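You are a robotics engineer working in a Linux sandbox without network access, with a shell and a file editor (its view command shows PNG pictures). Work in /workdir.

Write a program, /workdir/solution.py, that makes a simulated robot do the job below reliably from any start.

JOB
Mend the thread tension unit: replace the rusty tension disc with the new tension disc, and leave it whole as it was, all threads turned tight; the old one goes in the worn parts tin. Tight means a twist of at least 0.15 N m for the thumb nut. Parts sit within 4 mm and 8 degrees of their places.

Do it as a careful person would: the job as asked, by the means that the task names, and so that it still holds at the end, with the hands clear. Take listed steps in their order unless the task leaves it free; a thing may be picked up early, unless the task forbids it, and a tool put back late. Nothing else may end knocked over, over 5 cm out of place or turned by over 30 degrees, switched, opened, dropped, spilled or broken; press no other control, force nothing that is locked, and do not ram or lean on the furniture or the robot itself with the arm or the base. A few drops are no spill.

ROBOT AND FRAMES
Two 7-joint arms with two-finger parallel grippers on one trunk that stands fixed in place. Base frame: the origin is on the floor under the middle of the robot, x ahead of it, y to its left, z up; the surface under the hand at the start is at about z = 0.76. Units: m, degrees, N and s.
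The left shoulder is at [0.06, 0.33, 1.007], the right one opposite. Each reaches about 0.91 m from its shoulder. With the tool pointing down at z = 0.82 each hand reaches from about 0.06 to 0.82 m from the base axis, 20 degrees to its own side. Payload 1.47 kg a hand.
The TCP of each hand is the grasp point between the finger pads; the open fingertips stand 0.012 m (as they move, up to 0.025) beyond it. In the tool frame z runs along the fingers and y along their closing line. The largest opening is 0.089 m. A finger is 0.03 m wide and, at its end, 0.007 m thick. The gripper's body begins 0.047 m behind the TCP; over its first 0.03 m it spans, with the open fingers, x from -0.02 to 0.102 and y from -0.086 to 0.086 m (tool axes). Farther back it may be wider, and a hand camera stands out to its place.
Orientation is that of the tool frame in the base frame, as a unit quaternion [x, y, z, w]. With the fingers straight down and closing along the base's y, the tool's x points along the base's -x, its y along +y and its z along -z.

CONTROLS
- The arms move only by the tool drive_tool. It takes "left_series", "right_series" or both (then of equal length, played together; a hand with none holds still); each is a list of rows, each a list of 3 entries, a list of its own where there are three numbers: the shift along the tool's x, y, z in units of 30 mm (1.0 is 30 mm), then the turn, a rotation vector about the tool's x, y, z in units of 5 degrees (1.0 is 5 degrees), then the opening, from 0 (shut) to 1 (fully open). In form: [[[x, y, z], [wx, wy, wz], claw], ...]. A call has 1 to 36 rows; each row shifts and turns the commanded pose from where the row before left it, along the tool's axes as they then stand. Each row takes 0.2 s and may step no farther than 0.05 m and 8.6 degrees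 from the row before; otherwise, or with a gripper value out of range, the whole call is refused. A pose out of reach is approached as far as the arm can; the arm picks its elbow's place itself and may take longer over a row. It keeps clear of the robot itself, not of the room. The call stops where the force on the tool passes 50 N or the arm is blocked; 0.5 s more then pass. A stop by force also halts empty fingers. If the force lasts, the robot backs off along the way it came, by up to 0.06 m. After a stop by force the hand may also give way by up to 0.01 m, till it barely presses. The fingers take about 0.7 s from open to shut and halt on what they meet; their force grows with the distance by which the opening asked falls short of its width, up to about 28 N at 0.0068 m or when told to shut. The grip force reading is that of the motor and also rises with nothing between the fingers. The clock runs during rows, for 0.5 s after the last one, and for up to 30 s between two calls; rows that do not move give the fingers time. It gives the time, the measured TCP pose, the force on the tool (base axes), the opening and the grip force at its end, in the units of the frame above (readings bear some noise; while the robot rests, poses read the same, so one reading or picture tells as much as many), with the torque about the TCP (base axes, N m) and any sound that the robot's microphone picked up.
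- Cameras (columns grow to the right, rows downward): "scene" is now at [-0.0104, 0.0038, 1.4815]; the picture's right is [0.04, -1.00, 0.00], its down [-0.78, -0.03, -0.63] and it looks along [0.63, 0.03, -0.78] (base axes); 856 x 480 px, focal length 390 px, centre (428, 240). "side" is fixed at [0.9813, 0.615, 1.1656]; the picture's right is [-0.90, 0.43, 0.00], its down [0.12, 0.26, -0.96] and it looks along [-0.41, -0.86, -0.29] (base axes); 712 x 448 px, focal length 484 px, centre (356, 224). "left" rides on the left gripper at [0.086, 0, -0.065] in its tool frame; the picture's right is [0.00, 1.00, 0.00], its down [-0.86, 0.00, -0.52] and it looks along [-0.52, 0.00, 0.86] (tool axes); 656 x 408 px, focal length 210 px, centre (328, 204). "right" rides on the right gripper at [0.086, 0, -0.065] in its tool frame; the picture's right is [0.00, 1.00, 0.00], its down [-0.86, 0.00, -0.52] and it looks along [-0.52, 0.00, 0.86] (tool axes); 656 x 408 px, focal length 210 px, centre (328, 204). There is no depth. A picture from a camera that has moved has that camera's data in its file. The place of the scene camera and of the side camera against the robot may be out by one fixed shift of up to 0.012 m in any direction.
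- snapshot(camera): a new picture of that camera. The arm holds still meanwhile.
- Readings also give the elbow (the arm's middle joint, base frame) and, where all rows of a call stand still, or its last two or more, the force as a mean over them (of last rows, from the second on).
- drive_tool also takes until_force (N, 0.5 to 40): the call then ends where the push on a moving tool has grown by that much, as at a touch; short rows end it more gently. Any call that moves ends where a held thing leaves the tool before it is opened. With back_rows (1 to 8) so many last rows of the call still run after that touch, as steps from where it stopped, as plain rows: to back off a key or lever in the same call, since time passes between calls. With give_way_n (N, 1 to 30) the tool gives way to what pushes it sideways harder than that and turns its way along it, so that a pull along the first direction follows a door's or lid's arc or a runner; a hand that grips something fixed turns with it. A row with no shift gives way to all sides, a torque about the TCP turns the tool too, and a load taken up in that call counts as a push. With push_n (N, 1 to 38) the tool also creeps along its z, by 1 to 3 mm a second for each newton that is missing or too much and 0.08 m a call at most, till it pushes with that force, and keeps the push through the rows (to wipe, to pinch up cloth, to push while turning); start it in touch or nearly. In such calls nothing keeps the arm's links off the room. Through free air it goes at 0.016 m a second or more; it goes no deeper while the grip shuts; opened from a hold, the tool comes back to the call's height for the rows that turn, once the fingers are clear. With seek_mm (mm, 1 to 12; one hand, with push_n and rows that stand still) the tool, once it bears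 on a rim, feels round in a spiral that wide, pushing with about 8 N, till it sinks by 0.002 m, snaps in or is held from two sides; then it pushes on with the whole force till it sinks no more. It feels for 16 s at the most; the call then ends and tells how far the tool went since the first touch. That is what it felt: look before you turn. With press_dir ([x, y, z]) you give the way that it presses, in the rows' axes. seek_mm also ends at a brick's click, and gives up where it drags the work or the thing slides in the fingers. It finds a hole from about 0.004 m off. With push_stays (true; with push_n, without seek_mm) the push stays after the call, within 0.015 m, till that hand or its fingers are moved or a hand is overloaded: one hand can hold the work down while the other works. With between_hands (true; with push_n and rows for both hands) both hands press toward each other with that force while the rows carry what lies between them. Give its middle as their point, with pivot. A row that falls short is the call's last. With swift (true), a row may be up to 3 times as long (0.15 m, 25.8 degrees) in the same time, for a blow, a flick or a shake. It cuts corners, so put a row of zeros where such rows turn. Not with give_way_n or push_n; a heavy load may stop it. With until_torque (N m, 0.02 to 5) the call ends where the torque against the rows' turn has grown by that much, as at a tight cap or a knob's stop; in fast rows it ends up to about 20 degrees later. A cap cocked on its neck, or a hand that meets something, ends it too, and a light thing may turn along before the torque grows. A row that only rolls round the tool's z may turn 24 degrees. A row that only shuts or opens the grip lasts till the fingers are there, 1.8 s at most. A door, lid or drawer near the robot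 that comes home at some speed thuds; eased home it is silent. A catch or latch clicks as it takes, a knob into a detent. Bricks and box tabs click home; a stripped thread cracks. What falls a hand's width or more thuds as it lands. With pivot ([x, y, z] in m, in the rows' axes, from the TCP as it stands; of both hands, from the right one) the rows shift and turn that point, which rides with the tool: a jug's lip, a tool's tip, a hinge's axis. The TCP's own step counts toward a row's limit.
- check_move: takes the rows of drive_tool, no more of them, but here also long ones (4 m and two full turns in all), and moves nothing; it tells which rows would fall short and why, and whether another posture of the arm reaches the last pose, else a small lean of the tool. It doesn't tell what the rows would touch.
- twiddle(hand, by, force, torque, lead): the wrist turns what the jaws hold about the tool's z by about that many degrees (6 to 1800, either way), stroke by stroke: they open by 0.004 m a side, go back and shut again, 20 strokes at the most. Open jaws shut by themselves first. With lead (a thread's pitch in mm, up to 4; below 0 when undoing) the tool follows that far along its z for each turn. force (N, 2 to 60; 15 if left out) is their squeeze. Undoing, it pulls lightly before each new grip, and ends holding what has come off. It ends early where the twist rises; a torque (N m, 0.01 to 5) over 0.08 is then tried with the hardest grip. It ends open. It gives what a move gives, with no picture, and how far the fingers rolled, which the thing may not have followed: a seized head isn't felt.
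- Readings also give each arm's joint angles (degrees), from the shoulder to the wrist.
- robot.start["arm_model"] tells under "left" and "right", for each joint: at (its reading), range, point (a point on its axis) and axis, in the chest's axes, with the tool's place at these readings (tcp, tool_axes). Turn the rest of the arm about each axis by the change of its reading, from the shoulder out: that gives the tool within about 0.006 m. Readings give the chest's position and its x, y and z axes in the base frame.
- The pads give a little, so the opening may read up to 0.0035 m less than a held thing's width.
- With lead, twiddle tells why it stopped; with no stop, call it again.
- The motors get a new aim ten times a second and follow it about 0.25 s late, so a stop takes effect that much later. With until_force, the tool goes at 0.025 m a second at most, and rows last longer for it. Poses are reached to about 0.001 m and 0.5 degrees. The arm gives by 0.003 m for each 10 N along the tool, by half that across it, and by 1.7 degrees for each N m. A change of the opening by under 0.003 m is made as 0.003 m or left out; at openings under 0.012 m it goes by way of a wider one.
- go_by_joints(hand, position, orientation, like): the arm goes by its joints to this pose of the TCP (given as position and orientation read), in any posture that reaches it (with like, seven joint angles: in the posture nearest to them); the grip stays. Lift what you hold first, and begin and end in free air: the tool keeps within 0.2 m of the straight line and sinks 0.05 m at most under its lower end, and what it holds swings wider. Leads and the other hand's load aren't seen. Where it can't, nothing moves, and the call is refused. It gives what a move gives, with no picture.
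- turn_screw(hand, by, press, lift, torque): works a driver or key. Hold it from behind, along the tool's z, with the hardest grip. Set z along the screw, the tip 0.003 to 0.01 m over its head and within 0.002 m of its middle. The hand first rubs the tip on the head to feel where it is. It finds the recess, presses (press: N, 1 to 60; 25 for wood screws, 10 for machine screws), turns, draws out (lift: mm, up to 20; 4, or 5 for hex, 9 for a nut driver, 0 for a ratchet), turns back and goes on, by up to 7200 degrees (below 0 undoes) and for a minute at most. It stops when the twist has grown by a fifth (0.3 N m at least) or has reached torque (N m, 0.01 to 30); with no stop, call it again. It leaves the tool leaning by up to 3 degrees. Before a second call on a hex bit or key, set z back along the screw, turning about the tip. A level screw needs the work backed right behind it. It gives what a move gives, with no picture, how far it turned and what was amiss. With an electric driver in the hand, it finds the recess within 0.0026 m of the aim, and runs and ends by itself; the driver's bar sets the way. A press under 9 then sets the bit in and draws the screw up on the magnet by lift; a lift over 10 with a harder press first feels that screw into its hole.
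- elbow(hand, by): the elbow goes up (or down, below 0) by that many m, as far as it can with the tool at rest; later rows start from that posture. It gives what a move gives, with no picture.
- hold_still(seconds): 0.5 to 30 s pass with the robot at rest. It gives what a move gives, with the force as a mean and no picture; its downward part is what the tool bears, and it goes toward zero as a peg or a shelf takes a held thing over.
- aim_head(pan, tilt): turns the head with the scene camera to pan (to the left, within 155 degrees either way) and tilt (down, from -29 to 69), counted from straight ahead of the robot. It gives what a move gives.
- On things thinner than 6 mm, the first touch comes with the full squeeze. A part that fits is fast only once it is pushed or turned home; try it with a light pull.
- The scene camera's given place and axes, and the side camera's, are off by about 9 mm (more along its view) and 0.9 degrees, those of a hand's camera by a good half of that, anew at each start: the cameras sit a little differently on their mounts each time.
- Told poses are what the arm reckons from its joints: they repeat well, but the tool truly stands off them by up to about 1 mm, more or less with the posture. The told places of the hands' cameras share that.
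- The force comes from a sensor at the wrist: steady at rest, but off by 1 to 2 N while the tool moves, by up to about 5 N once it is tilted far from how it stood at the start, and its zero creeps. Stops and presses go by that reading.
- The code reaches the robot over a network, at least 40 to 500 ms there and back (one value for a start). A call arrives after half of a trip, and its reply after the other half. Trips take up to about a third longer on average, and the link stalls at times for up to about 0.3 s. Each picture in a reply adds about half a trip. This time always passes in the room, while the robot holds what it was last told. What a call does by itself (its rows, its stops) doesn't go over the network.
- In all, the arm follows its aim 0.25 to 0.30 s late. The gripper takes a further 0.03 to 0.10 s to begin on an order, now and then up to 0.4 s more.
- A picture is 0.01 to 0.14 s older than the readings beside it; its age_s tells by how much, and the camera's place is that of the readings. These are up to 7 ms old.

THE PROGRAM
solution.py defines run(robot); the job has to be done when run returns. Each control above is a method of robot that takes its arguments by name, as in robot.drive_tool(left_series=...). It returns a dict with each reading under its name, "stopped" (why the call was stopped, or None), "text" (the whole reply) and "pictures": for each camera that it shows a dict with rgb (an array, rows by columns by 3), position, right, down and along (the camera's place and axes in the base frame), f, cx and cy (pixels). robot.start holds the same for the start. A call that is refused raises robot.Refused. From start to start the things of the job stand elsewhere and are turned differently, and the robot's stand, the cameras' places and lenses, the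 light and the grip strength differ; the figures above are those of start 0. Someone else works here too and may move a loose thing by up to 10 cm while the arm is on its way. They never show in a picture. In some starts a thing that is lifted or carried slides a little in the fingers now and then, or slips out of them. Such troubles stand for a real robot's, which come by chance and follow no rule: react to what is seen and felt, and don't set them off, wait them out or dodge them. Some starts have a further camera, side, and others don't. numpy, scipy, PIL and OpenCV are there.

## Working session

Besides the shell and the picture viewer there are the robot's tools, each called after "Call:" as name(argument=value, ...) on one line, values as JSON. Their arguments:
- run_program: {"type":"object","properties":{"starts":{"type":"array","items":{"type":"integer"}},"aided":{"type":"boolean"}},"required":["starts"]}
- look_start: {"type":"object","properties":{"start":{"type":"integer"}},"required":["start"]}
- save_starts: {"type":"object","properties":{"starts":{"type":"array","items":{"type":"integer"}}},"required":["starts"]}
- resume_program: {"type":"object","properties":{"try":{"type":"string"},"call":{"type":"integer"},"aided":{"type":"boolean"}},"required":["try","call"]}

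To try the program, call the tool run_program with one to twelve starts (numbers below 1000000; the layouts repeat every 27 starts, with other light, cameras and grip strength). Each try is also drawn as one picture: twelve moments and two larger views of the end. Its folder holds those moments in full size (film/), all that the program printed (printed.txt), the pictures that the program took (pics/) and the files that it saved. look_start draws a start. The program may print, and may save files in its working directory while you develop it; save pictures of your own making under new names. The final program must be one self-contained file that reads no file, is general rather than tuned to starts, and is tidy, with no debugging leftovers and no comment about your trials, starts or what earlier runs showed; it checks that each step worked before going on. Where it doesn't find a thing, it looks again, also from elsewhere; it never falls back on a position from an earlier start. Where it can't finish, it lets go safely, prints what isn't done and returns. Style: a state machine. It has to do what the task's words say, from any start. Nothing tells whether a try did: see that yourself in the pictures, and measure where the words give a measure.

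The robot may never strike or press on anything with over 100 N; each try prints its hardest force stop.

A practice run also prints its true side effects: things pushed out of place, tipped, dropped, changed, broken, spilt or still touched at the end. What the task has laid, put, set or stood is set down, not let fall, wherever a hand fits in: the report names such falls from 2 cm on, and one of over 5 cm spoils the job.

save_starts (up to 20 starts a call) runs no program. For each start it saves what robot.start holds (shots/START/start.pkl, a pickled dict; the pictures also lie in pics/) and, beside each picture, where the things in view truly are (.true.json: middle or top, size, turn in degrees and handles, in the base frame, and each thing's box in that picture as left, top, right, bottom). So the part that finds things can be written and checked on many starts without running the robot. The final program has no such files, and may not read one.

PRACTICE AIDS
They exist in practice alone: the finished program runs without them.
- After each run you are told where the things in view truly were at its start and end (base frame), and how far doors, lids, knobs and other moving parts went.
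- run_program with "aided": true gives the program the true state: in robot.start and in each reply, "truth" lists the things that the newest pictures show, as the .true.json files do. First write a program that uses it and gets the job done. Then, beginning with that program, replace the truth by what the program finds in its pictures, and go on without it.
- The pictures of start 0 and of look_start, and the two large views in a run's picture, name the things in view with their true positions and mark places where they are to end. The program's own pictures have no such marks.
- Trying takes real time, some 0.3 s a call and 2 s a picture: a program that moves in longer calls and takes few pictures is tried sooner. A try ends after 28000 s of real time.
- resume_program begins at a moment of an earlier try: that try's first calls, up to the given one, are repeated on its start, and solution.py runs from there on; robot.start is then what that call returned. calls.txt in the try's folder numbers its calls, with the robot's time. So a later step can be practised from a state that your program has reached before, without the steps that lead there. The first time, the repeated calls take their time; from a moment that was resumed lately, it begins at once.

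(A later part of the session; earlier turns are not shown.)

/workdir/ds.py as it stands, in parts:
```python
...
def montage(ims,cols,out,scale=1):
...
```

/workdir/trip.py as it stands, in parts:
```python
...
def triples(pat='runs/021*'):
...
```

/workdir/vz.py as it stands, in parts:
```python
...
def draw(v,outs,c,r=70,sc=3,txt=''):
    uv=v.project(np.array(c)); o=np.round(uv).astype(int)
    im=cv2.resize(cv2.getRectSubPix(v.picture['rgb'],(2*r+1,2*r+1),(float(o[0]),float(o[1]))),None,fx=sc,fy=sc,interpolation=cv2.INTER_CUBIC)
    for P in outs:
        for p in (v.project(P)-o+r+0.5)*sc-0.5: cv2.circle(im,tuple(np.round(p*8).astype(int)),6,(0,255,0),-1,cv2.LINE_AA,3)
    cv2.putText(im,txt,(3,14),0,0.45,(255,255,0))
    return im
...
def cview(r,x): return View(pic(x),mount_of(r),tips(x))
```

```bash
cd /workdir; sed -n 381,730p src/job.py; cat src/dev.py src/drop_test.py
```

```text
        return np.array([point[0], point[1], self.level + height])

    @staticmethod
    def grip_height(part, underside=0.0):
        """The TCP's height over the table in an upright grip, with the part's underside this high."""
        return underside + part.clearance + tip_length(part.diameter)

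    def rise_in_grip(self, part):
        """How far above its seat the hand holds the part."""
        return self.arm.measured()[0][2] - self.level - self.grip_height(part, part.seat)

    def plan_grasp(self):
        """The best grip on the wanted part; a lying one is held with its top to the camera's side."""
        part = self.wanted
        centre = self.places[part]
        if self.axis[2] == 1:
            return self.best_grip(part, centre + (part.clearance - part.height / 2) * UP, sidesteps=(0, 0.006, -0.006))
        tips = np.append(centre[:2], max(centre[2] - 0.005, self.floor_under(centre)[2] + 0.002))
        if self.axis[2] == -1:
            return self.best_grip(part, tips, [16, 8, 0, -8])
        heading = np.degrees(np.arctan2(-self.axis[1], -self.axis[0]))
        either_way = part not in (CUP, NUT) and self.axis[2] < 0.2
        return self.best_grip(part, tips, [8, 0, 16, -8, -16, -24], [heading, heading + 180][:1 + either_way],
                              (0.005, 0.01, 0, -0.005, -0.01))

    def best_grip(self, part, tips, pitches=LEANS, yaws=range(0, 360, 10), sidesteps=(0,)):
        """The grip that brings the fingertips to tips, or a sidestep along the pads from there, in
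        easy reach and clearest of other things; the first pitch and sidestep are preferred."""
        arm, outline = self.arm, hand_outline(part.diameter + FINGER_GAP)
        rated = []
        for yaw, pitch, sidestep in product(yaws, pitches, sidesteps):
            wrist = np.clip(wrap(arm.wrist_at(tips, yaw)), -165, 165)
            yaw = arm.yaw_for(tips, wrist)
            rotation = tool_rotation(yaw, pitch)
            axis = rotation.apply(UP)
            point = (tips + 0.008 * np.hypot(*axis[:2]) * UP + 0.004 * axis * [1, 1, 0]
                     - tip_length(part.diameter) * axis + tool_rotation(yaw).apply([sidestep, 0, 0]))
            grip = Grip(point, yaw, pitch)
            reach = min(arm.reach_margin(place, axis) for place in (point, self.hover_point(grip)))
            facing = np.cos(np.radians(yaw - arm.bearing(tips)))
            rated.append((5000 * max(0.012 - reach, 0) + self.crowding(*(point + rotation.apply(each) for each in outline), part)
                          + abs(pitch - pitches[0]) + 1000 * abs(sidestep - sidesteps[0]) + 2 * max(abs(wrist) - 140, 0)
                          + (200 * max(facing + 0.2, 0) if pitch < min(LEANS) else 20 * max(-facing, 0))
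                          + 0.02 * abs(yaw - arm.yaw), grip))
        return min(rated, key=lambda each: each[0])[1]

    def crowding(self, fingers, body, part):
        """A cost for how close these points of the hand come to things other than the part."""
        hand = np.vstack([fingers, body])
        height, room = hand[:, 2] - self.level, self.map.at(self.map.room, hand)
        gaps = [np.maximum(spacing(hand, self.stud) - 0.03, height - 0.09),
                np.maximum(room - 0.005, height - 0.035)[len(fingers):]]
        for box, pose in self.boxes.items():
            gap = box_gap(box, pose, hand)
            gaps.append(np.maximum((np.abs(gap) if box.hollow else gap) - 0.005, height - box.rim[1] - 0.001))
        for other, place in self.loose_parts(part):
            gaps.append(np.maximum(spacing(hand, place) - other.diameter / 2 - 0.006, height - 0.025))
        gaps = np.concatenate(gaps)
        near_things = np.maximum(0.015 - room, 0)[height < 0.04]
        near_tall = np.maximum(0.04 - self.map.at(self.map.berth, hand), 0)
        return (5000 * np.maximum(-gaps, 0).sum() + 100 * (np.maximum(0.012 - gaps, 0).sum() + near_things.sum())
                + 30 * near_tall.sum())

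    def hover_point(self, grip):
        """Where the hand stands at the height of travel, drawn back from a grip along its fingers."""
        axis = tool_rotation(grip.yaw, max(grip.pitch, min(LEANS))).apply(UP)
        return grip.point + axis * (self.level + CARRY - grip.point[2]) / axis[2]

    def loose_parts(self, but):
        """The parts that stand about, with their places."""
        return [(part, place) for part, place in self.places.items() if part not in self.stack and part is not but]

    def floor_under(self, points):
        """The points of the table, of the block's top or of the tin's floor under these."""
        height = self.level + sum(box.floor * (box_gap(box, pose, points) < 0) for box, pose in self.boxes.items())
        return points * [1, 1, 0] + np.multiply.outer(height, UP)

    def floor(self, around, radius, step, ruled_out=()):
        """A grid of the points round a place on which the wanted part may rest."""
        grid = level_grid(around, radius, step).reshape(-1, 3)
        free = (self.map.at(self.map.margin, grid) > 0) & (spacing(grid, self.stud) > 0.018)
        for place in ruled_out:
            free &= spacing(grid, place) > 0.015
        for other, place in self.loose_parts(self.wanted):
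            free &= spacing(grid, place) > other.diameter / 2
        return self.floor_under(grid[free])

    def free_spot(self):
        """A point of the table near the unit, in easy reach, with room all round it."""
        grid = self.map.grid
        lacking = [0.06 - self.map.room, 0.08 - self.map.margin, 0.1 - spacing(grid, self.stud),
                   spacing(grid, self.arm.shoulder) - 0.66, (BERTH - self.map.berth) / 2]
        lacking += [0.075 - spacing(grid, place) for _, place in self.loose_parts(self.held)]
        cost = spacing(grid, self.stud) + 5 * np.maximum(lacking, 0).sum(axis=0)
        return grid.reshape(-1, 3)[cost.argmin()]

    def open_spot(self, *ends):
        """The place nearest the way between the ends at which the hand can turn all round."""
        grid = self.map.grid
        reach = spacing(grid, self.arm.shoulder)
        spots = np.vstack([self.stud, grid[(self.map.berth > BERTH) & (reach > 0.3) & (reach < 0.68)]])
        return spots[sum(spacing(spots, end) for end in ends).argmin()]

    # ------------------------------------------------------------ looking

    def look(self):
        side = self.arm.side
        return View(self.robot.snapshot(camera=side)['pictures'][side], self.mount, self.arm.fingertips())

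    def head_views(self):
        for pan, tilt in ((0, 50), (20, 45), (-20, 45), (0, 62)):
            self.robot.aim_head(pan=pan, tilt=tilt)
            yield View(self.robot.snapshot(camera='scene')['pictures']['scene'])

    def stations(self, point):
        """Places from which to look for something: near the point first, then all round it."""
        shifts = [(0, 0), *(0.22 * SECTORS.T)]
        return [self.open_spot(point[:2] + shift) for shift in shifts]

    def views_from(self, spot, height):
        """Three pictures of what is round a spot, from all sides."""
        views = []
        for wrist in np.array([120, 0, -120]) * (1 if self.arm.wrist > 0 else -1):
            self.travel(self.above(spot, height), self.arm.yaw_for(spot, wrist))
            views.append(self.look())
        return views

    def see_box(self, view, box, around, radius=0.14, least=0.45):
        pose, score = find_box(view, box, self.above(around, 0), radius)
        log('   box', box.name, pose, score)
        return pose if score > least else None

    def search_box(self, box, around):
        for station in self.stations(around):
            score, pose = max((find_box(view, box, station, 0.35)[::-1] for view in self.views_from(station, 0.19)),
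                              key=lambda each: each[0])
            if score > 0.45:
                return pose
        raise GiveUp(f'the {box.name} is nowhere to be seen')

    def sees_old_disc_in_tin(self, view):
        tin = self.see_box(view, TIN, self.boxes.get(TIN, self.arm.pos), least=0.35)
        if tin is None:
            return False
        floor = tin[:3] + (TIN.floor + OLD.height / 2) * UP
        return any(score > 0.4 and spacing(centre, floor) < 0.032
                   for score, centre in part_candidates(view, OLD, floor, 0.03))

    def held_offset(self, view):
        """How far the held part's middle stands off the hand's axis, along the pads."""
        part, along = self.held, self.arm.rot.apply([1, 0, 0])
        middle = self.arm.tcp_in(view.picture) + (part.height / 2 - self.grip_height(part)) * UP
        shifts = np.linspace(-0.008, 0.008, 41)[:, None]
        scores = part_score(view, part, middle + shifts * along) - 25 * np.abs(shifts[:, 0])
        shift = fit_outlines(lambda trial: [(view, *part_outline(part, middle + trial * along, UP, view.eye))],
                             shifts[scores.argmax()], [0.001], (2, 1.5))
        log('   held', part.name, shift, scores.max())
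        return shift * along

    # ------------------------------------------------------------ handling

    def holds(self):
        arm = self.arm
        return bool(self.held) and abs(arm.width - self.held.diameter) < 0.003 and arm.reading('gripper_force') > 6

    def take(self, part, tilt=0.0):
        """Notes that the fingers have shut on this part, which stood so many degrees off upright."""
        self.held, self.tilt, self.grip_pitch, self.top_rise = part, tilt, self.arm.pitch, 0.0
        self.fit_tries = 0 if tilt or abs(self.grip_pitch) > 2 else 2
        self.check_grip()

    def check_grip(self):
        if self.held and not self.holds():
            raise Setback(f'the {self.held.name} is not in the fingers')

    def go(self, target, yaw=None, pitch=None):
        stopped = self.arm.move(target, yaw, pitch)
        self.check_grip()
        if stopped or np.linalg.norm(self.arm.measured()[0] - target) > 0.006:
            raise Setback(f'the hand did not get to its place ({stopped})')

    def descend(self, target):
        if self.arm.feel_to(target) > 0.003:
            raise Setback('something is in the way of the fingers')

    def rise(self):
        """Rises to the height at which the hand travels, unless the stud keeps hold of the part."""
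        arm, start, height = self.arm, self.arm.pos[2], self.level + CARRY
        if start > height - 0.002:
            return True
        if not self.held or spacing(arm.pos, self.stud) > 0.015:
            return not arm.lift(height)
        stopped = arm.lift(height, 0.005, until_force=6)
        if stopped and self.holds():
            arm.feel_down(start)
        return not stopped

    def lift_clear(self):
        risen = self.rise()
        self.check_grip()
        if not risen:
            raise Setback('the hand is held back')
        if self.arm.pitch < min(LEANS) - 2:
            self.go(self.arm.pos, pitch=0)

    def travel(self, target, yaw, pitch=0):
        """Goes to a pose over the things on the table; a long turn is made away from tall ones."""
        arm = self.arm
        self.lift_clear()
        way = np.linspace(arm.pos, target, 5)
        cramped = (self.map.at(self.map.berth, way) < BERTH) & (spacing(way, self.stud) > 0.01)
        if cramped.any() and abs(yaw - arm.yaw) > 30:
            spot = np.append(self.open_spot(arm.pos, target)[:2], way[:, 2].max())
            span = sorted(arm.yaw_for(spot, wrist) for wrist in (-160, 160))
            self.go(spot, np.clip(arm.yaw, *span), 0)
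            self.go(spot, np.clip(yaw, *span), 0)
        self.go(target, yaw, pitch)

    def hover(self, grip):
        self.travel(self.hover_point(grip), grip.yaw, grip.pitch)

    def hover_over_stud(self, wrist):
        """Goes over the stud and measures its place anew; gives the last picture."""
        for _ in range(4):
            before = self.stud
            self.travel(self.above(before, CARRY + 0.002), self.arm.yaw_for(before, np.clip(wrist, -150, 150)))
            view = self.look()
            seen = self.see_box(view, BLOCK, before)
            self.boxes[BLOCK] = self.search_box(BLOCK, before) if seen is None else seen
            if seen is not None and spacing(seen, before) < 0.008:
                return view
        raise Setback('the tension unit does not stay in its place')

    def set_down(self, grip):
        """Lowers the held part till it rests; gives how much higher than the grip point that is."""
        self.go(grip + 0.03 * UP)
        left = self.arm.feel_down(grip[2] - 0.008, 2)
        self.check_grip()
        return left - 0.008

    def let_go(self, part, gap=0.012):
        arm = self.arm
        arm.set_opening(max(arm.width, part.diameter if part else 0) + gap)
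        self.lift_clear()

    def feel_top(self):
        """The height of the topmost part on the stud, felt with a fingertip on each side of the stud."""
        arm = self.arm
        arm.opening = PROBE_OPENING
        self.go(self.above(self.stud, CARRY + 0.006))
        arm.set_opening(PROBE_OPENING)
        tips = tip_length(PROBE_OPENING)
        if arm.feel_down(self.level + OLD.seat + tips - 0.005, 2) < 0.0015:
            raise Setback('the tension unit is not to be felt')
        top = arm.measured()[0][2] - tips
        arm.lift(self.level + CARRY)
        return top

    def shed_old_disc(self):
        """Holds the pressure disc just off its seat till the rusty disc no longer clings to it."""
        arm = self.arm
        arm.lift(arm.pos[2] + 0.013, 0.005, until_force=6)
        for _ in range(20):
            self.check_grip()
            view = self.look()
            toward = unit((view.eye - self.stud) * [1, 1, 0])
            spokes = Rotation.from_euler('z', np.linspace(-35, 35, 9)[:, None], degrees=True).apply(toward)
            rim = self.above(self.stud, OLD.seat + 0.0075) + OLD.diameter / 2 * spokes
            if view.sample(view.colour(OLD.colour), view.project(rim)).mean() > 0.3:
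                return
            arm.rest(1.5)
        arm.feel_down(self.level + self.grip_height(CUP, CUP.seat), 2)
        self.stack.append(CUP)
        self.held = None
        raise Setback('the rusty disc clings to the pressure disc')

    def thread_on(self, seated):
        """Feels the held part over the stud; tells whether it comes to rest at this height of the TCP."""
        arm = self.arm
        for _ in range(5):
            rests = arm.feel_down(seated - 0.007, 2) > 0.002
            self.check_grip()
            if arm.measured()[0][2] < seated + (0.0015 if self.held is NUT else 0.003):
                return rests
            arm.drive([arm.row()] * 3, push_n=4, seek_mm=4)
            self.check_grip()
        return False

    def comes_away(self):
        """Pulls lightly at the nut, and tells whether it follows."""
        arm = self.arm
        height = arm.measured()[0][2]
        arm.lift(height + 0.0028)
        if arm.measured()[0][2] > height + 0.0013 and abs(arm.force[2]) < 3:
            return True
        arm.lift(height)
        return False

    def reach_nut(self, wrist):
        self.arm.opening = NUT.diameter + 0.012
        self.hover_over_stud(0.9 * self.arm.sign * wrist)
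        self.descend(self.above(self.stud, self.grip_height(NUT, NUT.seat + self.top_rise)))

    def regrip_nut(self, wrist):
        """Opens, turns the hand back to this wrist angle and takes hold of the nut again."""
        arm = self.arm
        arm.opening = NUT.diameter + 0.012
        grip = self.above(self.stud, self.grip_height(NUT, NUT.seat + self.top_rise))
        arm.drive([arm.row(), arm.row(arm.rot.inv().apply(grip - arm.pos))]
                  + arm.roll_rows(wrist - arm.sign * arm.wrist))
        arm.set_opening(NUT.squeeze)
        if abs(arm.width - NUT.diameter) > 0.003:
            raise Setback('the thumb nut is not between the fingers')

    def park(self, arms):
        for arm in arms:
            arm.move([0.36, arm.sign * 0.46, 1.08], arm.sign * 45, 0)

    def withdraw(self):
        arm = self.arm
        arm.lift(max(arm.pos[2], self.level + CARRY))
        arm.move(self.above(arm.pos + 0.12 * unit(arm.shoulder - arm.pos), 0.25), pitch=0)

    def abandon(self, reason):
        """Sets down what the hand holds, clears away and tells what is left to do."""
        if self.arm:
            with suppress(Setback, self.robot.Refused):
                if self.holds():
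                    self.put_aside()
            with suppress(Setback, self.robot.Refused):
                if self.holds():
                    self.arm.feel_down(self.level, 2)
                self.held = None
                self.let_go(None)
                self.withdraw()
        fitted = self.stack == MENDED[:len(self.stack)]
        left = ['put the rusty disc in the tin'] * (not self.discarded)
        left += [f'fit the {part.name}' for part in MENDED[len(self.stack) if fitted else 0:]]
        left += ['tighten the thumb nut'] * (not self.tight)
        print(f'Stopped: {reason}. Not done: {", ".join(left) or "the last check"}.')


def run(robot):
    job = Job(robot)
    try:
        job.work()
    except GiveUp as reason:
        job.abandon(reason)
    else:
        print('The tension unit is mended.')


# ---- development wrapper (not part of the final program) ----
import pickle as _pickle
_SHORT={'thumb nut':'nut','tension spring':'spr','brass pressure disc':'cup','rusty tension disc':'old','new tension disc':'new','tension block':'blk','worn parts tin':'tin'}
_LOG=open('log.txt','w')
np.set_printoptions(precision=4,suppress=True,legacy='1.25')
def log(*a):
    print(*a,file=_LOG); _LOG.flush()
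class _Spy:
    def __init__(s,robot):
        s._r=robot; s.start=robot.start; s.Refused=robot.Refused; s.truth={}; s.full={}; s.shots=[]; s.last=robot.start; s.n=0; s.side='right'
        s._truth(robot.start)
    def _truth(s,r):
        out=[]
        for t in r.get('truth',[]):
            if t['name'] in _SHORT and 'centre' in t:
                k=_SHORT[t['name']]; v=(tuple(t['centre']),t['tilt']); s.full[k]=t
                if s.truth.get(k)!=v: out.append('%s%s y%d t%d'%(k,[int(round(x*1000)) for x in t['centre']],t['yaw'],t['tilt']))
                s.truth[k]=v
        return ' '.join(out)
    def __getattr__(s,name):
        f=getattr(s._r,name)
        def g(**kw):
            import sys
            fr=sys._getframe(1); chain=[]
            while fr and len(chain)<5 and fr.f_code.co_name not in('run','_run'): chain.append(fr.f_code.co_name); fr=fr.f_back
            s.n+=1
            r=f(**kw); tr=s._truth(r); tag='<'.join(chain)
            if name=='snapshot':
                p=r['pictures'][kw['camera']]
                s.shots.append(dict(tag=tag,n=s.n,camera=kw['camera'],cam={k:v for k,v in p.items() if k!='rgb'},truth=dict(s.full),seen=[_SHORT.get(t['name']) for t in r.get('truth',[])],last={k:v for k,v in s.last.items() if k not in('pictures','truth','text')}))
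                _pickle.dump(s.shots,open('shots.pkl','wb'))
                log('#%d snap %d'%(s.n,len(s.shots)-1),kw['camera'],tag,tr)
            elif 'time_s' in r:
                s.last=r
                k='left' if 'left_series' in kw and 'right_series' not in kw else 'right' if 'right_series' in kw else kw.get('hand',s.side); s.side=k
                extra=[x.replace('stopped in row','STOP').replace('the force on the tool changed by as much as was asked','force').split('; the commanded')[0][:170] for x in r['text'].split('\n') if not x.startswith(('time_s','left_','right_','chest','head','left joints','right joints'))]
                R=Rotation.from_quat(r[k+'_orientation']); z=R.apply([0,0,1]); x=R.apply([-1,0,0])
                log('#%d %.0fs'%(s.n,r['time_s']),tag,k[0],[round(v*1000,1) for v in r[k+'_position']],'ln%.1f,%.1f yw%.0f j%.0f'%(np.degrees(z[0]),np.degrees(z[1]),np.degrees(np.arctan2(x[1],x[0])),r[k+'_joint angles'][6]),'F%s'%r[k+'_ft_force'],'Tz%.2f'%r[k+'_wrist_torque'][2],'w%.1f/%.0f'%(r[k+'_gripper_width']*1000,r[k+'_gripper_force']),' '.join(extra),tr)
            return r
        return g
_run=run
def run(robot):
    import traceback
    try: _run(_Spy(robot))
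    except Exception:
        log(traceback.format_exc()); raise

MOST_STEPS=130
DROP_P=0.13
_drive=Arm.drive
_rng=None
def _dropping(self,rows,**o):
    global _rng
    if _rng is None: _rng=np.random.default_rng(int(abs(sum(self.robot.start['right_position']))*1e4)+DROP_SEED)
    shift=np.linalg.norm(np.sum([r[0] for r in rows],axis=0))*0.03 if rows else 0
    turn=abs(np.sum([r[1][2] for r in rows]))*5 if rows else 0
    held=self.reading('gripper_force')>10 and 0.012<self.width<0.043 and self.opening<0.01
    name=[p for p in (NEW,CUP,SPRING,NUT) if abs(p.diameter-self.width)<0.003]
    if held and name and 'push_n' not in o and (shift>0.02 or turn>30 and self.pos[2]>0.868) and len(rows)<=36 and _rng.random()<DROP_P*DROP_W.get(name[0].name,1):
        k=_rng.integers(len(rows)); claw=(self.width+0.003)/OPEN
        rows=[[r[0],r[1],claw if i>=k else r[2]] for i,r in enumerate((rows+[self.row()]*2)[:k+2])]
        log('   INJECT',name[0].name,k)
        _drive(self,rows,**o); _drive(self,[self.row()]*4)
        return 'the held thing left the tool'
    return _drive(self,rows,**o)
Arm.drive=_dropping
DROP_SEED=2
DROP_W={'spring':1.5,'new disc':0.8}
```

```bash
cd /workdir; cat ev.py lg.sh drops.py vz.py ds.py trip.py t_loc2.py ed.py; ls runs | tail -30
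```

```text
import re,sys
for d in sys.argv[1:]:
    print('==',d[5:],open(d+'/printed.txt').read().strip().split('\n')[-1][:150]); st={}; n=0
    import pickle
    try:
        sh=pickle.load(open(d+'/shots.pkl','rb'))
        for k,t in sh[min(3,len(sh)-1)]['truth'].items(): st[k]=tuple(int(round(x*1000)) for x in t['centre'])+(int(t['tilt']),)
    except Exception as e: print(e)
    for l in open(d+'/log.txt'):
        m=re.match(r'#(\d+)',l); n=m.group(1) if m else n
        for k,a,b,c,y,t in re.findall(r'(\w{3})\[(-?\d+), (-?\d+), (-?\d+)\] y(-?\d+) t(\d+)',l): st[k]=(int(a),int(b),int(c),int(t))
        m=re.match(r'   (rough|close) (\D+) ([\d.]+) (.*)',l)
        if m:
            k={'thumb nut':'nut','spring':'spr','pressure disc':'cup','rusty disc':'old','new disc':'new'}[m.group(2)]
            v=[float(x) for x in re.findall(r'-?\d+\.\d*',m.group(4))]; T=st.get(k)
            if m.group(1)=='rough': print(' ',n,k,'r%.2f'%float(m.group(3)),'e%d'%max(abs(v[i]*1000-T[i]) for i in range(3)) if v else '',end='' if float(m.group(3))>0.45 else '\n')
            else:
                import math
                print(' c%.2f'%float(m.group(3)),[round(v[i]*1000-T[i]) for i in range(3)] if v else '','tilt %d true %d z%d'%(math.degrees(math.acos(v[5])) if v else -1,T[3],T[2]),'blk d%d'%math.hypot(T[0]-st['blk'][0],T[1]-st['blk'][1]))
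        elif re.match(r'   (TOSS|LIE|INJ)|Trace|\w*Error',l): print(' ',n,l.strip()[:100])
        elif 'rest<recover' in l: print(' ',n,'recover')
#!/bin/bash
# lg.sh run from to  : compact log between call numbers
awk -v a=$2 -v b=$3 '/^#/{n=substr($1,2)+0} n>=a&&n<=b' /workdir/runs/$1/log.txt | sed 's/_dropping<//; s/<work//; s/drive<//; s/set_opening/open/; s/feel_to<feel_down/feel/; s/ (right hand)//; s/ (left hand)//; s/ Tz-\?0.0[0-9]//; s/ t0//g' | cut -c1-${4:-220}
import re,sys
for d in sys.argv[1:]:
    L=open(d+'/log.txt').read().replace('_dropping<','').split('\n'); blk=(0,0)
    for i,l in enumerate(L):
        m=re.search(r'blk\[(-?\d+), (-?\d+)',l)
        if m: blk=(int(m.group(1)),int(m.group(2)))
        if 'INJECT' in l or 'left the tool' in l and 'INJECT' not in ''.join(L[i-3:i]):
            st={}; pos=[0,0,0]; tag=''
            for x in L[i:i+7]:
                mm=re.match(r'#(\d+) \d+s (\S+) [lr] \[([^\]]*)\]',x)
                if mm and not tag: pos=[round(float(v)) for v in mm.group(3).split(',')]; tag=mm.group(1)+' '+'<'.join(mm.group(2).split('<')[1:])
                for k,a,b,c,y,t in re.findall(r'(\w{3})\[(-?\d+), (-?\d+), (-?\d+)\] y(-?\d+) t(\d+)',x):
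                    if k not in('blk','tin'): st[k]=(int(a),int(b),int(c),int(t))
            name=l.split()[1] if 'INJECT' in l else 'REAL'
            key={'thumb':['nut'],'spring':['spr'],'pressure':['cup'],'new':['old','new']}.get(name,list(st))
            print(d[9:],name,tag,'tcp-blk',(pos[0]-blk[0],pos[1]-blk[1],pos[2]),[(k,v[0]-blk[0],v[1]-blk[1],v[2],'t%d'%v[3]) for k,v in st.items() if k in key])
import sys,time; sys.path.insert(0,'/workdir')
from ds import *
exec(open('/workdir/src/head.py').read()+open('/workdir/src/vision.py').read())
K={'nut':NUT,'cup':CUP,'old':OLD,'new':NEW,'spr':SPRING}
def draw(v,outs,c,r=70,sc=3,txt=''):
    uv=v.project(np.array(c)); o=np.round(uv).astype(int)
    im=cv2.resize(cv2.getRectSubPix(v.picture['rgb'],(2*r+1,2*r+1),(float(o[0]),float(o[1]))),None,fx=sc,fy=sc,interpolation=cv2.INTER_CUBIC)
    for P in outs:
        for p in (v.project(P)-o+r+0.5)*sc-0.5: cv2.circle(im,tuple(np.round(p*8).astype(int)),6,(0,255,0),-1,cv2.LINE_AA,3)
    cv2.putText(im,txt,(3,14),0,0.45,(255,255,0))
    return im
def paint(v):
    o=np.zeros(v.shade.shape+(3,))
    for k,c in dict(blue=(0,80,255),red=(255,0,0),rust=(255,120,0),brass=(255,255,0),steel=(200,200,200),black=(0,130,0)).items(): o+=v.colour(k)[...,None]*c
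    return np.clip(o,0,255).astype('u1')

def tip_length(width): return np.sqrt(0.055 ** 2 - ((width - 0.018) / 2) ** 2) - 0.0297
def tips(x):
    l=x['last']; side=x['camera']; w=l[side+'_gripper_width']
    R=Rotation.from_quat(l[side+'_orientation'])
    return np.array([R.apply([[xx,sg*w/2,tip_length(w)] for xx in(-0.009,0.009)])+l[side+'_position'] for sg in(1,-1)])

import pickle as _p,os
def mount_of(r):
    f=r+'/mount.pkl'
    if not os.path.exists(f):
        sh=[x for x in load(r) if 'look<measure' in x['tag']][-5:]
        vs=[View(pic(x),fingertips=tips(x)) for x in sh]; c=np.r_[sh[-1]['truth']['blk']['centre'][:2],TABLE]
        _p.dump(calibrate(vs,[find_box(v,BLOCK,c,0.1)[0] for v in vs],TABLE)[1],open(f,'wb'))
    return _p.load(open(f,'rb'))
def cview(r,x): return View(pic(x),mount_of(r),tips(x))
import pickle,glob,os,numpy as np,cv2
def load(run):
    sh=pickle.load(open(run+'/shots.pkl','rb'))
    fs=sorted(f for f in glob.glob(run+'/pics/*.png') if not os.path.basename(f).startswith('000_'))
    for s,f in zip(sh,fs): s['file']=f
    return sh
def pic(s):
    c=dict(s['cam']); c['rgb']=cv2.imread(s['file'])[:,:,::-1].copy(); return c
def montage(ims,cols,out,scale=1):
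    h=max(i.shape[0] for i in ims); w=max(i.shape[1] for i in ims)
    rows=(len(ims)+cols-1)//cols; M=np.zeros((rows*h,cols*w,3),'u1')
    for k,i in enumerate(ims):
        if i.ndim==2: i=np.dstack([i]*3)
        M[k//cols*h:k//cols*h+i.shape[0],k%cols*w:k%cols*w+i.shape[1]]=i
    if scale!=1: M=cv2.resize(M,None,fx=scale,fy=scale,interpolation=cv2.INTER_CUBIC if scale>1 else cv2.INTER_AREA)
    cv2.imwrite(out,M[:,:,::-1])
from vz import *
def triples(pat='runs/021*'):
    out=[]
    for r in sorted(glob.glob(pat)):
        if not os.path.exists(r+'/shots.pkl'): continue
        sh=[x for x in load(r) if 'views_from' in x['tag']]
        for i in range(0,len(sh)-2,3):
            S=sh[i:i+3]; P=np.array([x['last'][x['camera']+'_position'] for x in S])
            if np.ptp(P,axis=0).max()>0.005: continue
            out.append((r,S,P[0]))
    return out
from t_pose import *
for r,S,P in triples(sys.argv[1]):
    close=P[2]<0.9
    if close!=(sys.argv[2]=='close'): continue
    T=S[-1]['truth']; vs=[cview(r,x) for x in S]; b=np.r_[T['blk']['centre'][:2],TABLE,np.radians(T['blk']['yaw'])]
    for k,part in K.items():
        c=np.array(T[k]['centre']); loose=spacing(c,b)>0.02 and c[2]>0.7
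        if close and not(loose and spacing(c,P)<0.04): continue
        if not close and not loose and k!='spr': continue
        fl=floor_of(T,b,c if close else P,*((0.02,0.001) if close else (0.2,0.002)),k)
        t=time.time(); s,p,a=locate_part(vs,part,fl,18 if close else 30); t=time.time()-t
        inr=loose and spacing(c,P)<0.2
        print(r[9:],S[0]['n'],k,'%.1fs %.2f'%(t,s),'' if p is None else 'tilt %d'%tl(a),'TRUE t%d gap%d d%d'%(T[k]['tilt'],1000*box_gap(BLOCK,b,c),1000*spacing(c,P)) if inr else 'FALSE','' if p is None else ((p-(c if inr else b[:3]))*1000).round().astype(int),flush=True)
class F:
    def __init__(s,n): s.p='/workdir/src/%s.py'%n; s.s=open(s.p).read()
    def rep(s,a,b):
        assert s.s.count(a)==1,(s.s.count(a),a); s.s=s.s.replace(a,b); s.save()
    def all(s,a,b):
        assert a in s.s,a; s.s=s.s.replace(a,b); s.save()
    def fn(s,name,b):
        "replace method/function name by text b"
        import re
        m=re.search(r'^( *)def %s\('%name,s.s,re.M); assert m,name
        ind=m.group(1); e=re.compile(r'^ {0,%d}[^ \n]'%len(ind),re.M).search(s.s,s.s.index('\n',m.end())+1)
        end=e.start() if e else len(s.s); old=s.s[m.start():end]; tail=old[len(old.rstrip('\n')):]
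        s.s=s.s[:m.start()]+(b.strip('\n')+tail if b.strip() else '')+s.s[end:]; s.save()
    def save(s): open(s.p,'w').write(s.s)
019_start8
020_start0
021_start0
021_start1
021_start10
021_start4
021_start6
021_start8
022_start27
022_start28
022_start29
022_start30
022_start31
022_start32
022_start33
022_start41
022_start43
022_start48
022_start50
022_start53
023_start30
023_start34
023_start35
023_start36
023_start37
023_start38
023_start39
023_start42
023_start44
023_start45
```

```bash
cd /workdir; python3 ev.py runs/023_start3[789] runs/023_start42 | cut -c1-170 | awk '!(/recover/ && seen[$2]++>12)'; cat t_pose.py
```

```text
== 023_start37 Stopped: too many steps have failed. Not done: put the rusty disc in the tin, fit the new disc, fit the pressure disc, fit the spring, fit the thumb n
  79 INJECT pressure disc 9
  88 INJECT new disc 1
  91 recover
  105 old r0.71 e1 c0.72 [0, 0, 0] tilt 0 true 0 z784 blk d37
  116 recover
  131 old r0.75 e1 c0.72 [0, 0, 0] tilt 0 true 0 z784 blk d37
  142 recover
  157 old r0.74 e0 c0.70 [0, 2, 0] tilt 0 true 0 z784 blk d37
  168 recover
  183 old r0.73 e0 c0.71 [1, 0, 0] tilt 0 true 0 z784 blk d37
  194 recover
  209 old r0.76 e1 c0.73 [0, 0, 0] tilt 0 true 0 z784 blk d37
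  220 recover
  235 old r0.78 e1 c0.73 [1, 0, 0] tilt 0 true 0 z784 blk d37
  246 recover
  261 old r0.75 e1 c0.72 [1, 0, 0] tilt 0 true 0 z784 blk d37
  272 recover
  287 old r0.74 e0 c0.72 [1, 0, 0] tilt 0 true 0 z784 blk d37
  298 recover
  313 old r0.78 e1 c0.71 [0, 0, 0] tilt 0 true 0 z784 blk d37
  324 recover
  339 old r0.78 e1 c0.72 [1, 0, 0] tilt 0 true 0 z784 blk d37
  350 recover
  365 old r0.76 e0 c0.72 [0, 0, 0] tilt 0 true 0 z784 blk d37
  376 recover
  391 old r0.76 e1 c0.73 [1, 0, 0] tilt 0 true 0 z784 blk d37
  402 recover
  417 old r0.76 e0 c0.72 [1, 0, 0] tilt 0 true 0 z784 blk d37
  443 old r0.77 e0 c0.73 [0, 0, 0] tilt 0 true 0 z784 blk d37
  469 old r0.76 e1 c0.71 [0, 0, 0] tilt 0 true 0 z784 blk d37
  495 old r0.78 e1 c0.73 [1, 0, 0] tilt 0 true 0 z784 blk d37
  521 old r0.76 e1 c0.73 [0, 0, 0] tilt 0 true 0 z784 blk d37
  547 old r0.75 e1 c0.74 [1, 0, 0] tilt 0 true 0 z784 blk d37
  573 old r0.76 e1 c0.73 [1, 0, 0] tilt 0 true 0 z784 blk d37
  599 old r0.77 e0 c0.73 [0, 0, 0] tilt 0 true 0 z784 blk d37
  625 old r0.77 e1 c0.74 [1, 0, 0] tilt 0 true 0 z784 blk d37
  651 old r0.76 e0 c0.74 [1, 0, 0] tilt 0 true 0 z784 blk d37
  677 old r0.77 e1 c0.72 [1, 0, 0] tilt 0 true 0 z784 blk d37
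  703 old r0.78 e0 c0.73 [1, 0, 0] tilt 0 true 0 z784 blk d37
  729 old r0.75 e0 c0.72 [1, 0, 0] tilt 0 true 0 z784 blk d37
  755 old r0.75 e1 c0.72 [1, 0, 0] tilt 0 true 0 z784 blk d37
  781 old r0.76 e0 c0.73 [0, 0, 0] tilt 0 true 0 z784 blk d37
  807 old r0.77 e1 c0.73 [0, 0, 0] tilt 0 true 0 z784 blk d37
== 023_start38 Stopped: the thumb nut is nowhere to be seen. Not done: fit the thumb nut, tighten the thumb nut.
  54 INJECT thumb nut 1
  65 nut r1.00 e1 c0.97 [1, 1, 0] tilt 0 true 0 z767 blk d114
  76 INJECT spring 3
  86 spr r0.68 e4 c0.73 [0, 2, 0] tilt 0 true 0 z770 blk d91
  106 INJECT pressure disc 8
  115 INJECT new disc 6
  131 INJECT new disc 2
  141 new r0.84 e0 c0.86 [0, 0, 0] tilt 0 true 0 z764 blk d157
  181 INJECT spring 3
  191 spr r0.69 e5 c0.73 [1, 1, 0] tilt 0 true 0 z770 blk d89
  202 INJECT spring 0
  219 spr r0.76 e1 c0.74 [0, 1, 0] tilt 0 true 0 z770 blk d86
  241 INJECT thumb nut 3
  251 nut r1.02 e1 c0.95 [0, 0, 0] tilt 0 true 0 z767 blk d115
  261 INJECT thumb nut 1
  278 nut r0.99 e0 c0.95 [0, 0, 0] tilt 0 true 0 z767 blk d107
  288 INJECT thumb nut 3
  305 nut r0.50 e3 c0.46 [-1, 1, -2] tilt 17 true 95 z793 blk d27
  311 nut r0.29 e102
  317 nut r0.29 e100
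  323 nut r0.33 e130
  329 nut r0.30 e128
  335 nut r0.24 e45
  341 nut r0.33 e64
  347 nut r0.39 e66
== 023_start39 Stopped: the spring is nowhere to be seen. Not done: put the rusty disc in the tin, fit the new disc, fit the pressure disc, fit the spring, fit the t
  66 INJECT spring 0
  80 spr r0.57 e1 c0.51 [-2, -1, 1] tilt 0 true 180 z790 blk d31
  86 spr r0.48 e111 c0.41 [-110, -26, -23] tilt 90 true 180 z790 blk d31
  92 spr r0.38 e41
  98 spr r0.39 e40
  104 spr r0.37 e24
  110 spr r0.49 e181 c0.00  tilt -1 true 180 z790 blk d31
  116 spr r0.44 e124
  122 spr r0.42 e129
  128 spr r0.41 e376
  134 spr r0.45 e119 c0.33 [-89, -119, -17] tilt 36 true 180 z790 blk d31
  140 spr r0.37 e62
== 023_start42 Stopped: the thumb nut is nowhere to be seen. Not done: fit the thumb nut, tighten the thumb nut.
  70 INJECT spring 8
  109 INJECT new disc 1
  120 new r0.83 e0 c0.81 [1, 0, 0] tilt 0 true 0 z764 blk d192
  139 new r0.85 e1 c0.82 [1, 1, 0] tilt 0 true 0 z764 blk d246
  164 INJECT pressure disc 2
  181 cup r0.68 e1 c0.68 [2, 1, 0] tilt 0 true 0 z784 blk d35
  219 INJECT thumb nut 1
  236 nut r0.47 e0 c0.45 [3, -1, 1] tilt 53 true 90 z793 blk d33
  242 nut r0.25 e140
  248 nut r0.27 e103
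  256 nut r0.14 e214
  262 nut r0.21 e70
  268 nut r0.23 e80
  274 nut r0.29 e72
  280 nut r0.33 e33
from trip import *
import sys
def floor_of(T,b,around,radius,step,k):
    g=level_grid(np.r_[around[:2],TABLE],radius,step).reshape(-1,3); g[box_gap(BLOCK,b,g)<0,2]+=0.02
    ok=spacing(g,b)>0.018
    for kk in K:
        if kk!=k: ok&=spacing(g,T[kk]['centre'])>0.015
    return g[ok]
def cases(pat):
    for r,S,P in triples(pat):
        if P[2]>0.9: continue
        T=S[-1]['truth']; vs=None
        for k,part in K.items():
            c=np.array(T[k]['centre'])
            if spacing(c,P)<0.075 and spacing(c,T['blk']['centre'])>0.02 and c[2]>0.7 and all(np.allclose(x['truth'][k]['centre'],c,atol=0.002) for x in S):
                vs=vs or [cview(r,x) for x in S]
                b=np.r_[T['blk']['centre'][:2],TABLE,np.radians(T['blk']['yaw'])]
                yield r,S,T,k,part,c,vs,b,P
def tl(a): return np.degrees(np.arccos(np.clip(a[2],-1,1)))
if __name__=='__main__':
  for r,S,T,k,part,c,vs,b,P in cases(sys.argv[1]):
    fl=floor_of(T,b,c,0.012,0.001,k); res={}
    for axis in AXES:
        cs=fl+rest_height(part,axis)*UP; sc=joint_score(vs,part,cs,axis); t=int(round(tl(axis)))
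        if sc.max()>res.get(t,(0,))[0]: res[t]=(sc.max(),cs[sc.argmax()],axis)
    out=[]
    for t,(s,cc,a) in res.items():
        f=fit_pose(vs,part,cc,a); out.append('%d:%.2f>%.2f%s'%(t,s,f[0],'(%d)'%tl(f[2]) if t in(30,60) else ''))
    print(r[9:],S[0]['n'],k,'T%d gap%d d%d'%(T[k]['tilt'],1000*box_gap(BLOCK,b,c),1000*spacing(c,P)),' '.join(out),flush=True)
```

```bash
cd /workdir; cat > /tmp/a.py <<'E'
import sys; sys.path.insert(0,'/workdir')
from trip import *
ims=[]
for pat,n,k in (('runs/023_start38',305,'nut'),('runs/023_start42',236,'nut'),('runs/023_start39',80,'spr'),('runs/023_start37',105,'old')):
    for r,S,P in triples(pat):
        if S[-1]['n']==n:
            for x in S:
                v=cview(r,x); c=np.array(x['truth'][k]['centre'])
                ims.append(draw(v,[],c,r=70,sc=3,txt='%s %d'%(pat[-2:],x['n'])))
montage(ims,3,'/tmp/m.png')
E
python3 /tmp/a.py; ./lg.sh 023_start37 88 120 230
```

```text
#88 172s lift<rise<lift_clear r [599.5, -192.2, 873.6] ln0.0,0.1 yw-50 j-109 F[-0.3, 0.2, -0.6] w39.6/28  old[599, -192, 852] y-74
   INJECT new disc 1
#89 174s move<go<travel r [587.3, -137.3, 873.3] ln0.2,0.2 yw-50 j-102 F[-0.5, 0.1, -0.1] w42.8/0  old[589, -156, 784] y-86
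#90 176s move<go<travel r [587.6, -137.7, 873.5] ln0.2,0.2 yw-50 j-102 F[-0.4, 0.1, -0.1] w0.0/14  
#91 177s rest<recover r [587.6, -137.6, 873.5] ln0.2,0.2 yw-50 j-102 F[-0.4, 0.2, -0.3] w0.0/14  
#92 178s open<let_go<recover r [587.6, -137.6, 873.5] ln0.2,0.2 yw-50 j-102 F[-0.3, 0.0, -0.1] w51.6/0  
#93 180s move<go<travel r [599.6, -191.5, 875.7] ln-0.1,-0.2 yw-56 j-103 F[0.1, 0.0, -0.2] w51.6/0  
#94 snap 14 right look<hover_over_stud<probe 
   box tension block [ 0.5996 -0.1916  0.7602  1.8422] 0.7495347595148911
#95 182s move<go<feel_top r [599.8, -191.6, 879.5] ln-0.3,0.0 yw-56 j-104 F[-0.3, -0.4, -0.5] w10.4/0  
#96 183s open<feel_top<probe r [599.6, -191.5, 879.0] ln-0.3,0.0 yw-56 j-104 F[-0.4, -0.3, -0.5] w10.4/0  
#97 187s feel<feel_top r [600.6, -192.0, 821.7] ln-0.3,0.0 yw-56 j-102 F[-0.9, -0.3, 0.4] w10.4/0 STOP 16: force 
#98 188s feel<feel_top r [600.5, -192.0, 821.7] ln-0.3,0.0 yw-56 j-102 F[-0.8, -0.5, 0.5] w10.4/0 STOP 2: force 
#99 189s lift<feel_top<probe r [599.9, -192.4, 873.3] ln-0.3,0.0 yw-56 j-104 F[-0.2, -0.6, -0.1] w10.4/0  
   rise rusty disc -0.002700000000000001
#100 191s move<go<travel r [588.1, -137.2, 950.4] ln0.1,-0.0 yw-33 j-120 F[-0.4, -0.4, 0.0] w88.8/0  
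#101 snap 15 right look<views_from<search 
#102 193s move<go<travel r [587.5, -137.8, 950.1] ln0.1,-0.1 yw-154 j-4 F[-0.5, -0.4, -0.2] w88.8/0  
#103 snap 16 right look<views_from<search 
#104 196s move<go<travel r [588.0, -137.9, 950.2] ln0.0,0.2 yw83 j116 F[-0.4, 0.1, -0.5] w88.8/0  
#105 snap 17 right look<views_from<search 
   box worn parts tin [ 0.5593 -0.0113  0.7602  1.1959] 0.8906234124635368
   box worn parts tin [ 0.5607 -0.0134  0.7602  1.201 ] 0.9175472861553723
   box worn parts tin [ 0.5593 -0.0149  0.7602  1.2012] 0.8747690195903545
   rough rusty disc 0.7118103641919731 [ 0.5876 -0.1555  0.7842]
#106 199s move<go<travel r [587.8, -155.9, 874.2] ln0.1,0.1 yw77 j119 F[0.3, -0.5, 0.2] w88.8/0  
#107 snap 18 right look<views_from<search 
#108 202s move<go<travel r [587.2, -155.0, 873.6] ln0.3,-0.2 yw-163 j5 F[-0.1, -0.4, -0.7] w88.8/0  
#109 snap 19 right look<views_from<search 
#110 204s move<go<travel r [587.2, -155.1, 873.5] ln0.2,-0.2 yw-38 j-113 F[-0.1, 0.0, -0.7] w88.8/0  
#111 snap 20 right look<views_from<search 
   close rusty disc 0.7187756591011829 [ 0.5886 -0.1555  0.7842] [0. 0. 1.]
#112 214s move<go<travel r [589.2, -155.2, 873.3] ln0.1,-0.1 yw-60 j-92 F[-0.5, -0.2, -0.4] w52.8/0  
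#113 215s move<go<grasp r [588.7, -154.8, 841.2] ln0.1,-0.1 yw-60 j-91 F[-0.6, 0.4, 0.1] w52.8/0  
#114 217s feel_to<descend<grasp r [589.5, -155.6, 823.3] ln0.1,-0.1 yw-60 j-91 F[-0.7, 0.2, 0.1] w52.8/0 STOP 7: force 
#115 219s feel_to<descend<grasp r [589.6, -155.3, 823.1] ln0.4,-0.1 yw-60 j-90 F[-0.8, -0.2, 0.5] w52.8/1 STOP 3: force 
#116 220s rest<recover r [588.8, -155.3, 823.4] ln-0.1,-0.1 yw-60 j-91 F[0.0, -0.5, 0.5] w53.2/0  
#117 221s open<let_go<recover r [588.4, -156.2, 822.9] ln-0.1,-0.1 yw-60 j-91 F[-0.7, 0.0, -0.4] w65.3/0  
#118 223s lift<rise<lift_clear r [589.1, -155.3, 873.3] ln-0.1,-0.1 yw-60 j-92 F[-0.3, -0.4, -0.6] w65.3/0  
#119 225s move<go<travel r [599.5, -190.1, 874.5] ln-0.2,-0.0 yw-64 j-93 F[-0.6, -0.2, -0.3] w65.3/0  
#120 snap 21 right look<hover_over_stud<probe 
   box tension block [ 0.5997 -0.1918  0.7602  1.842 ] 0.7424320841601786
```

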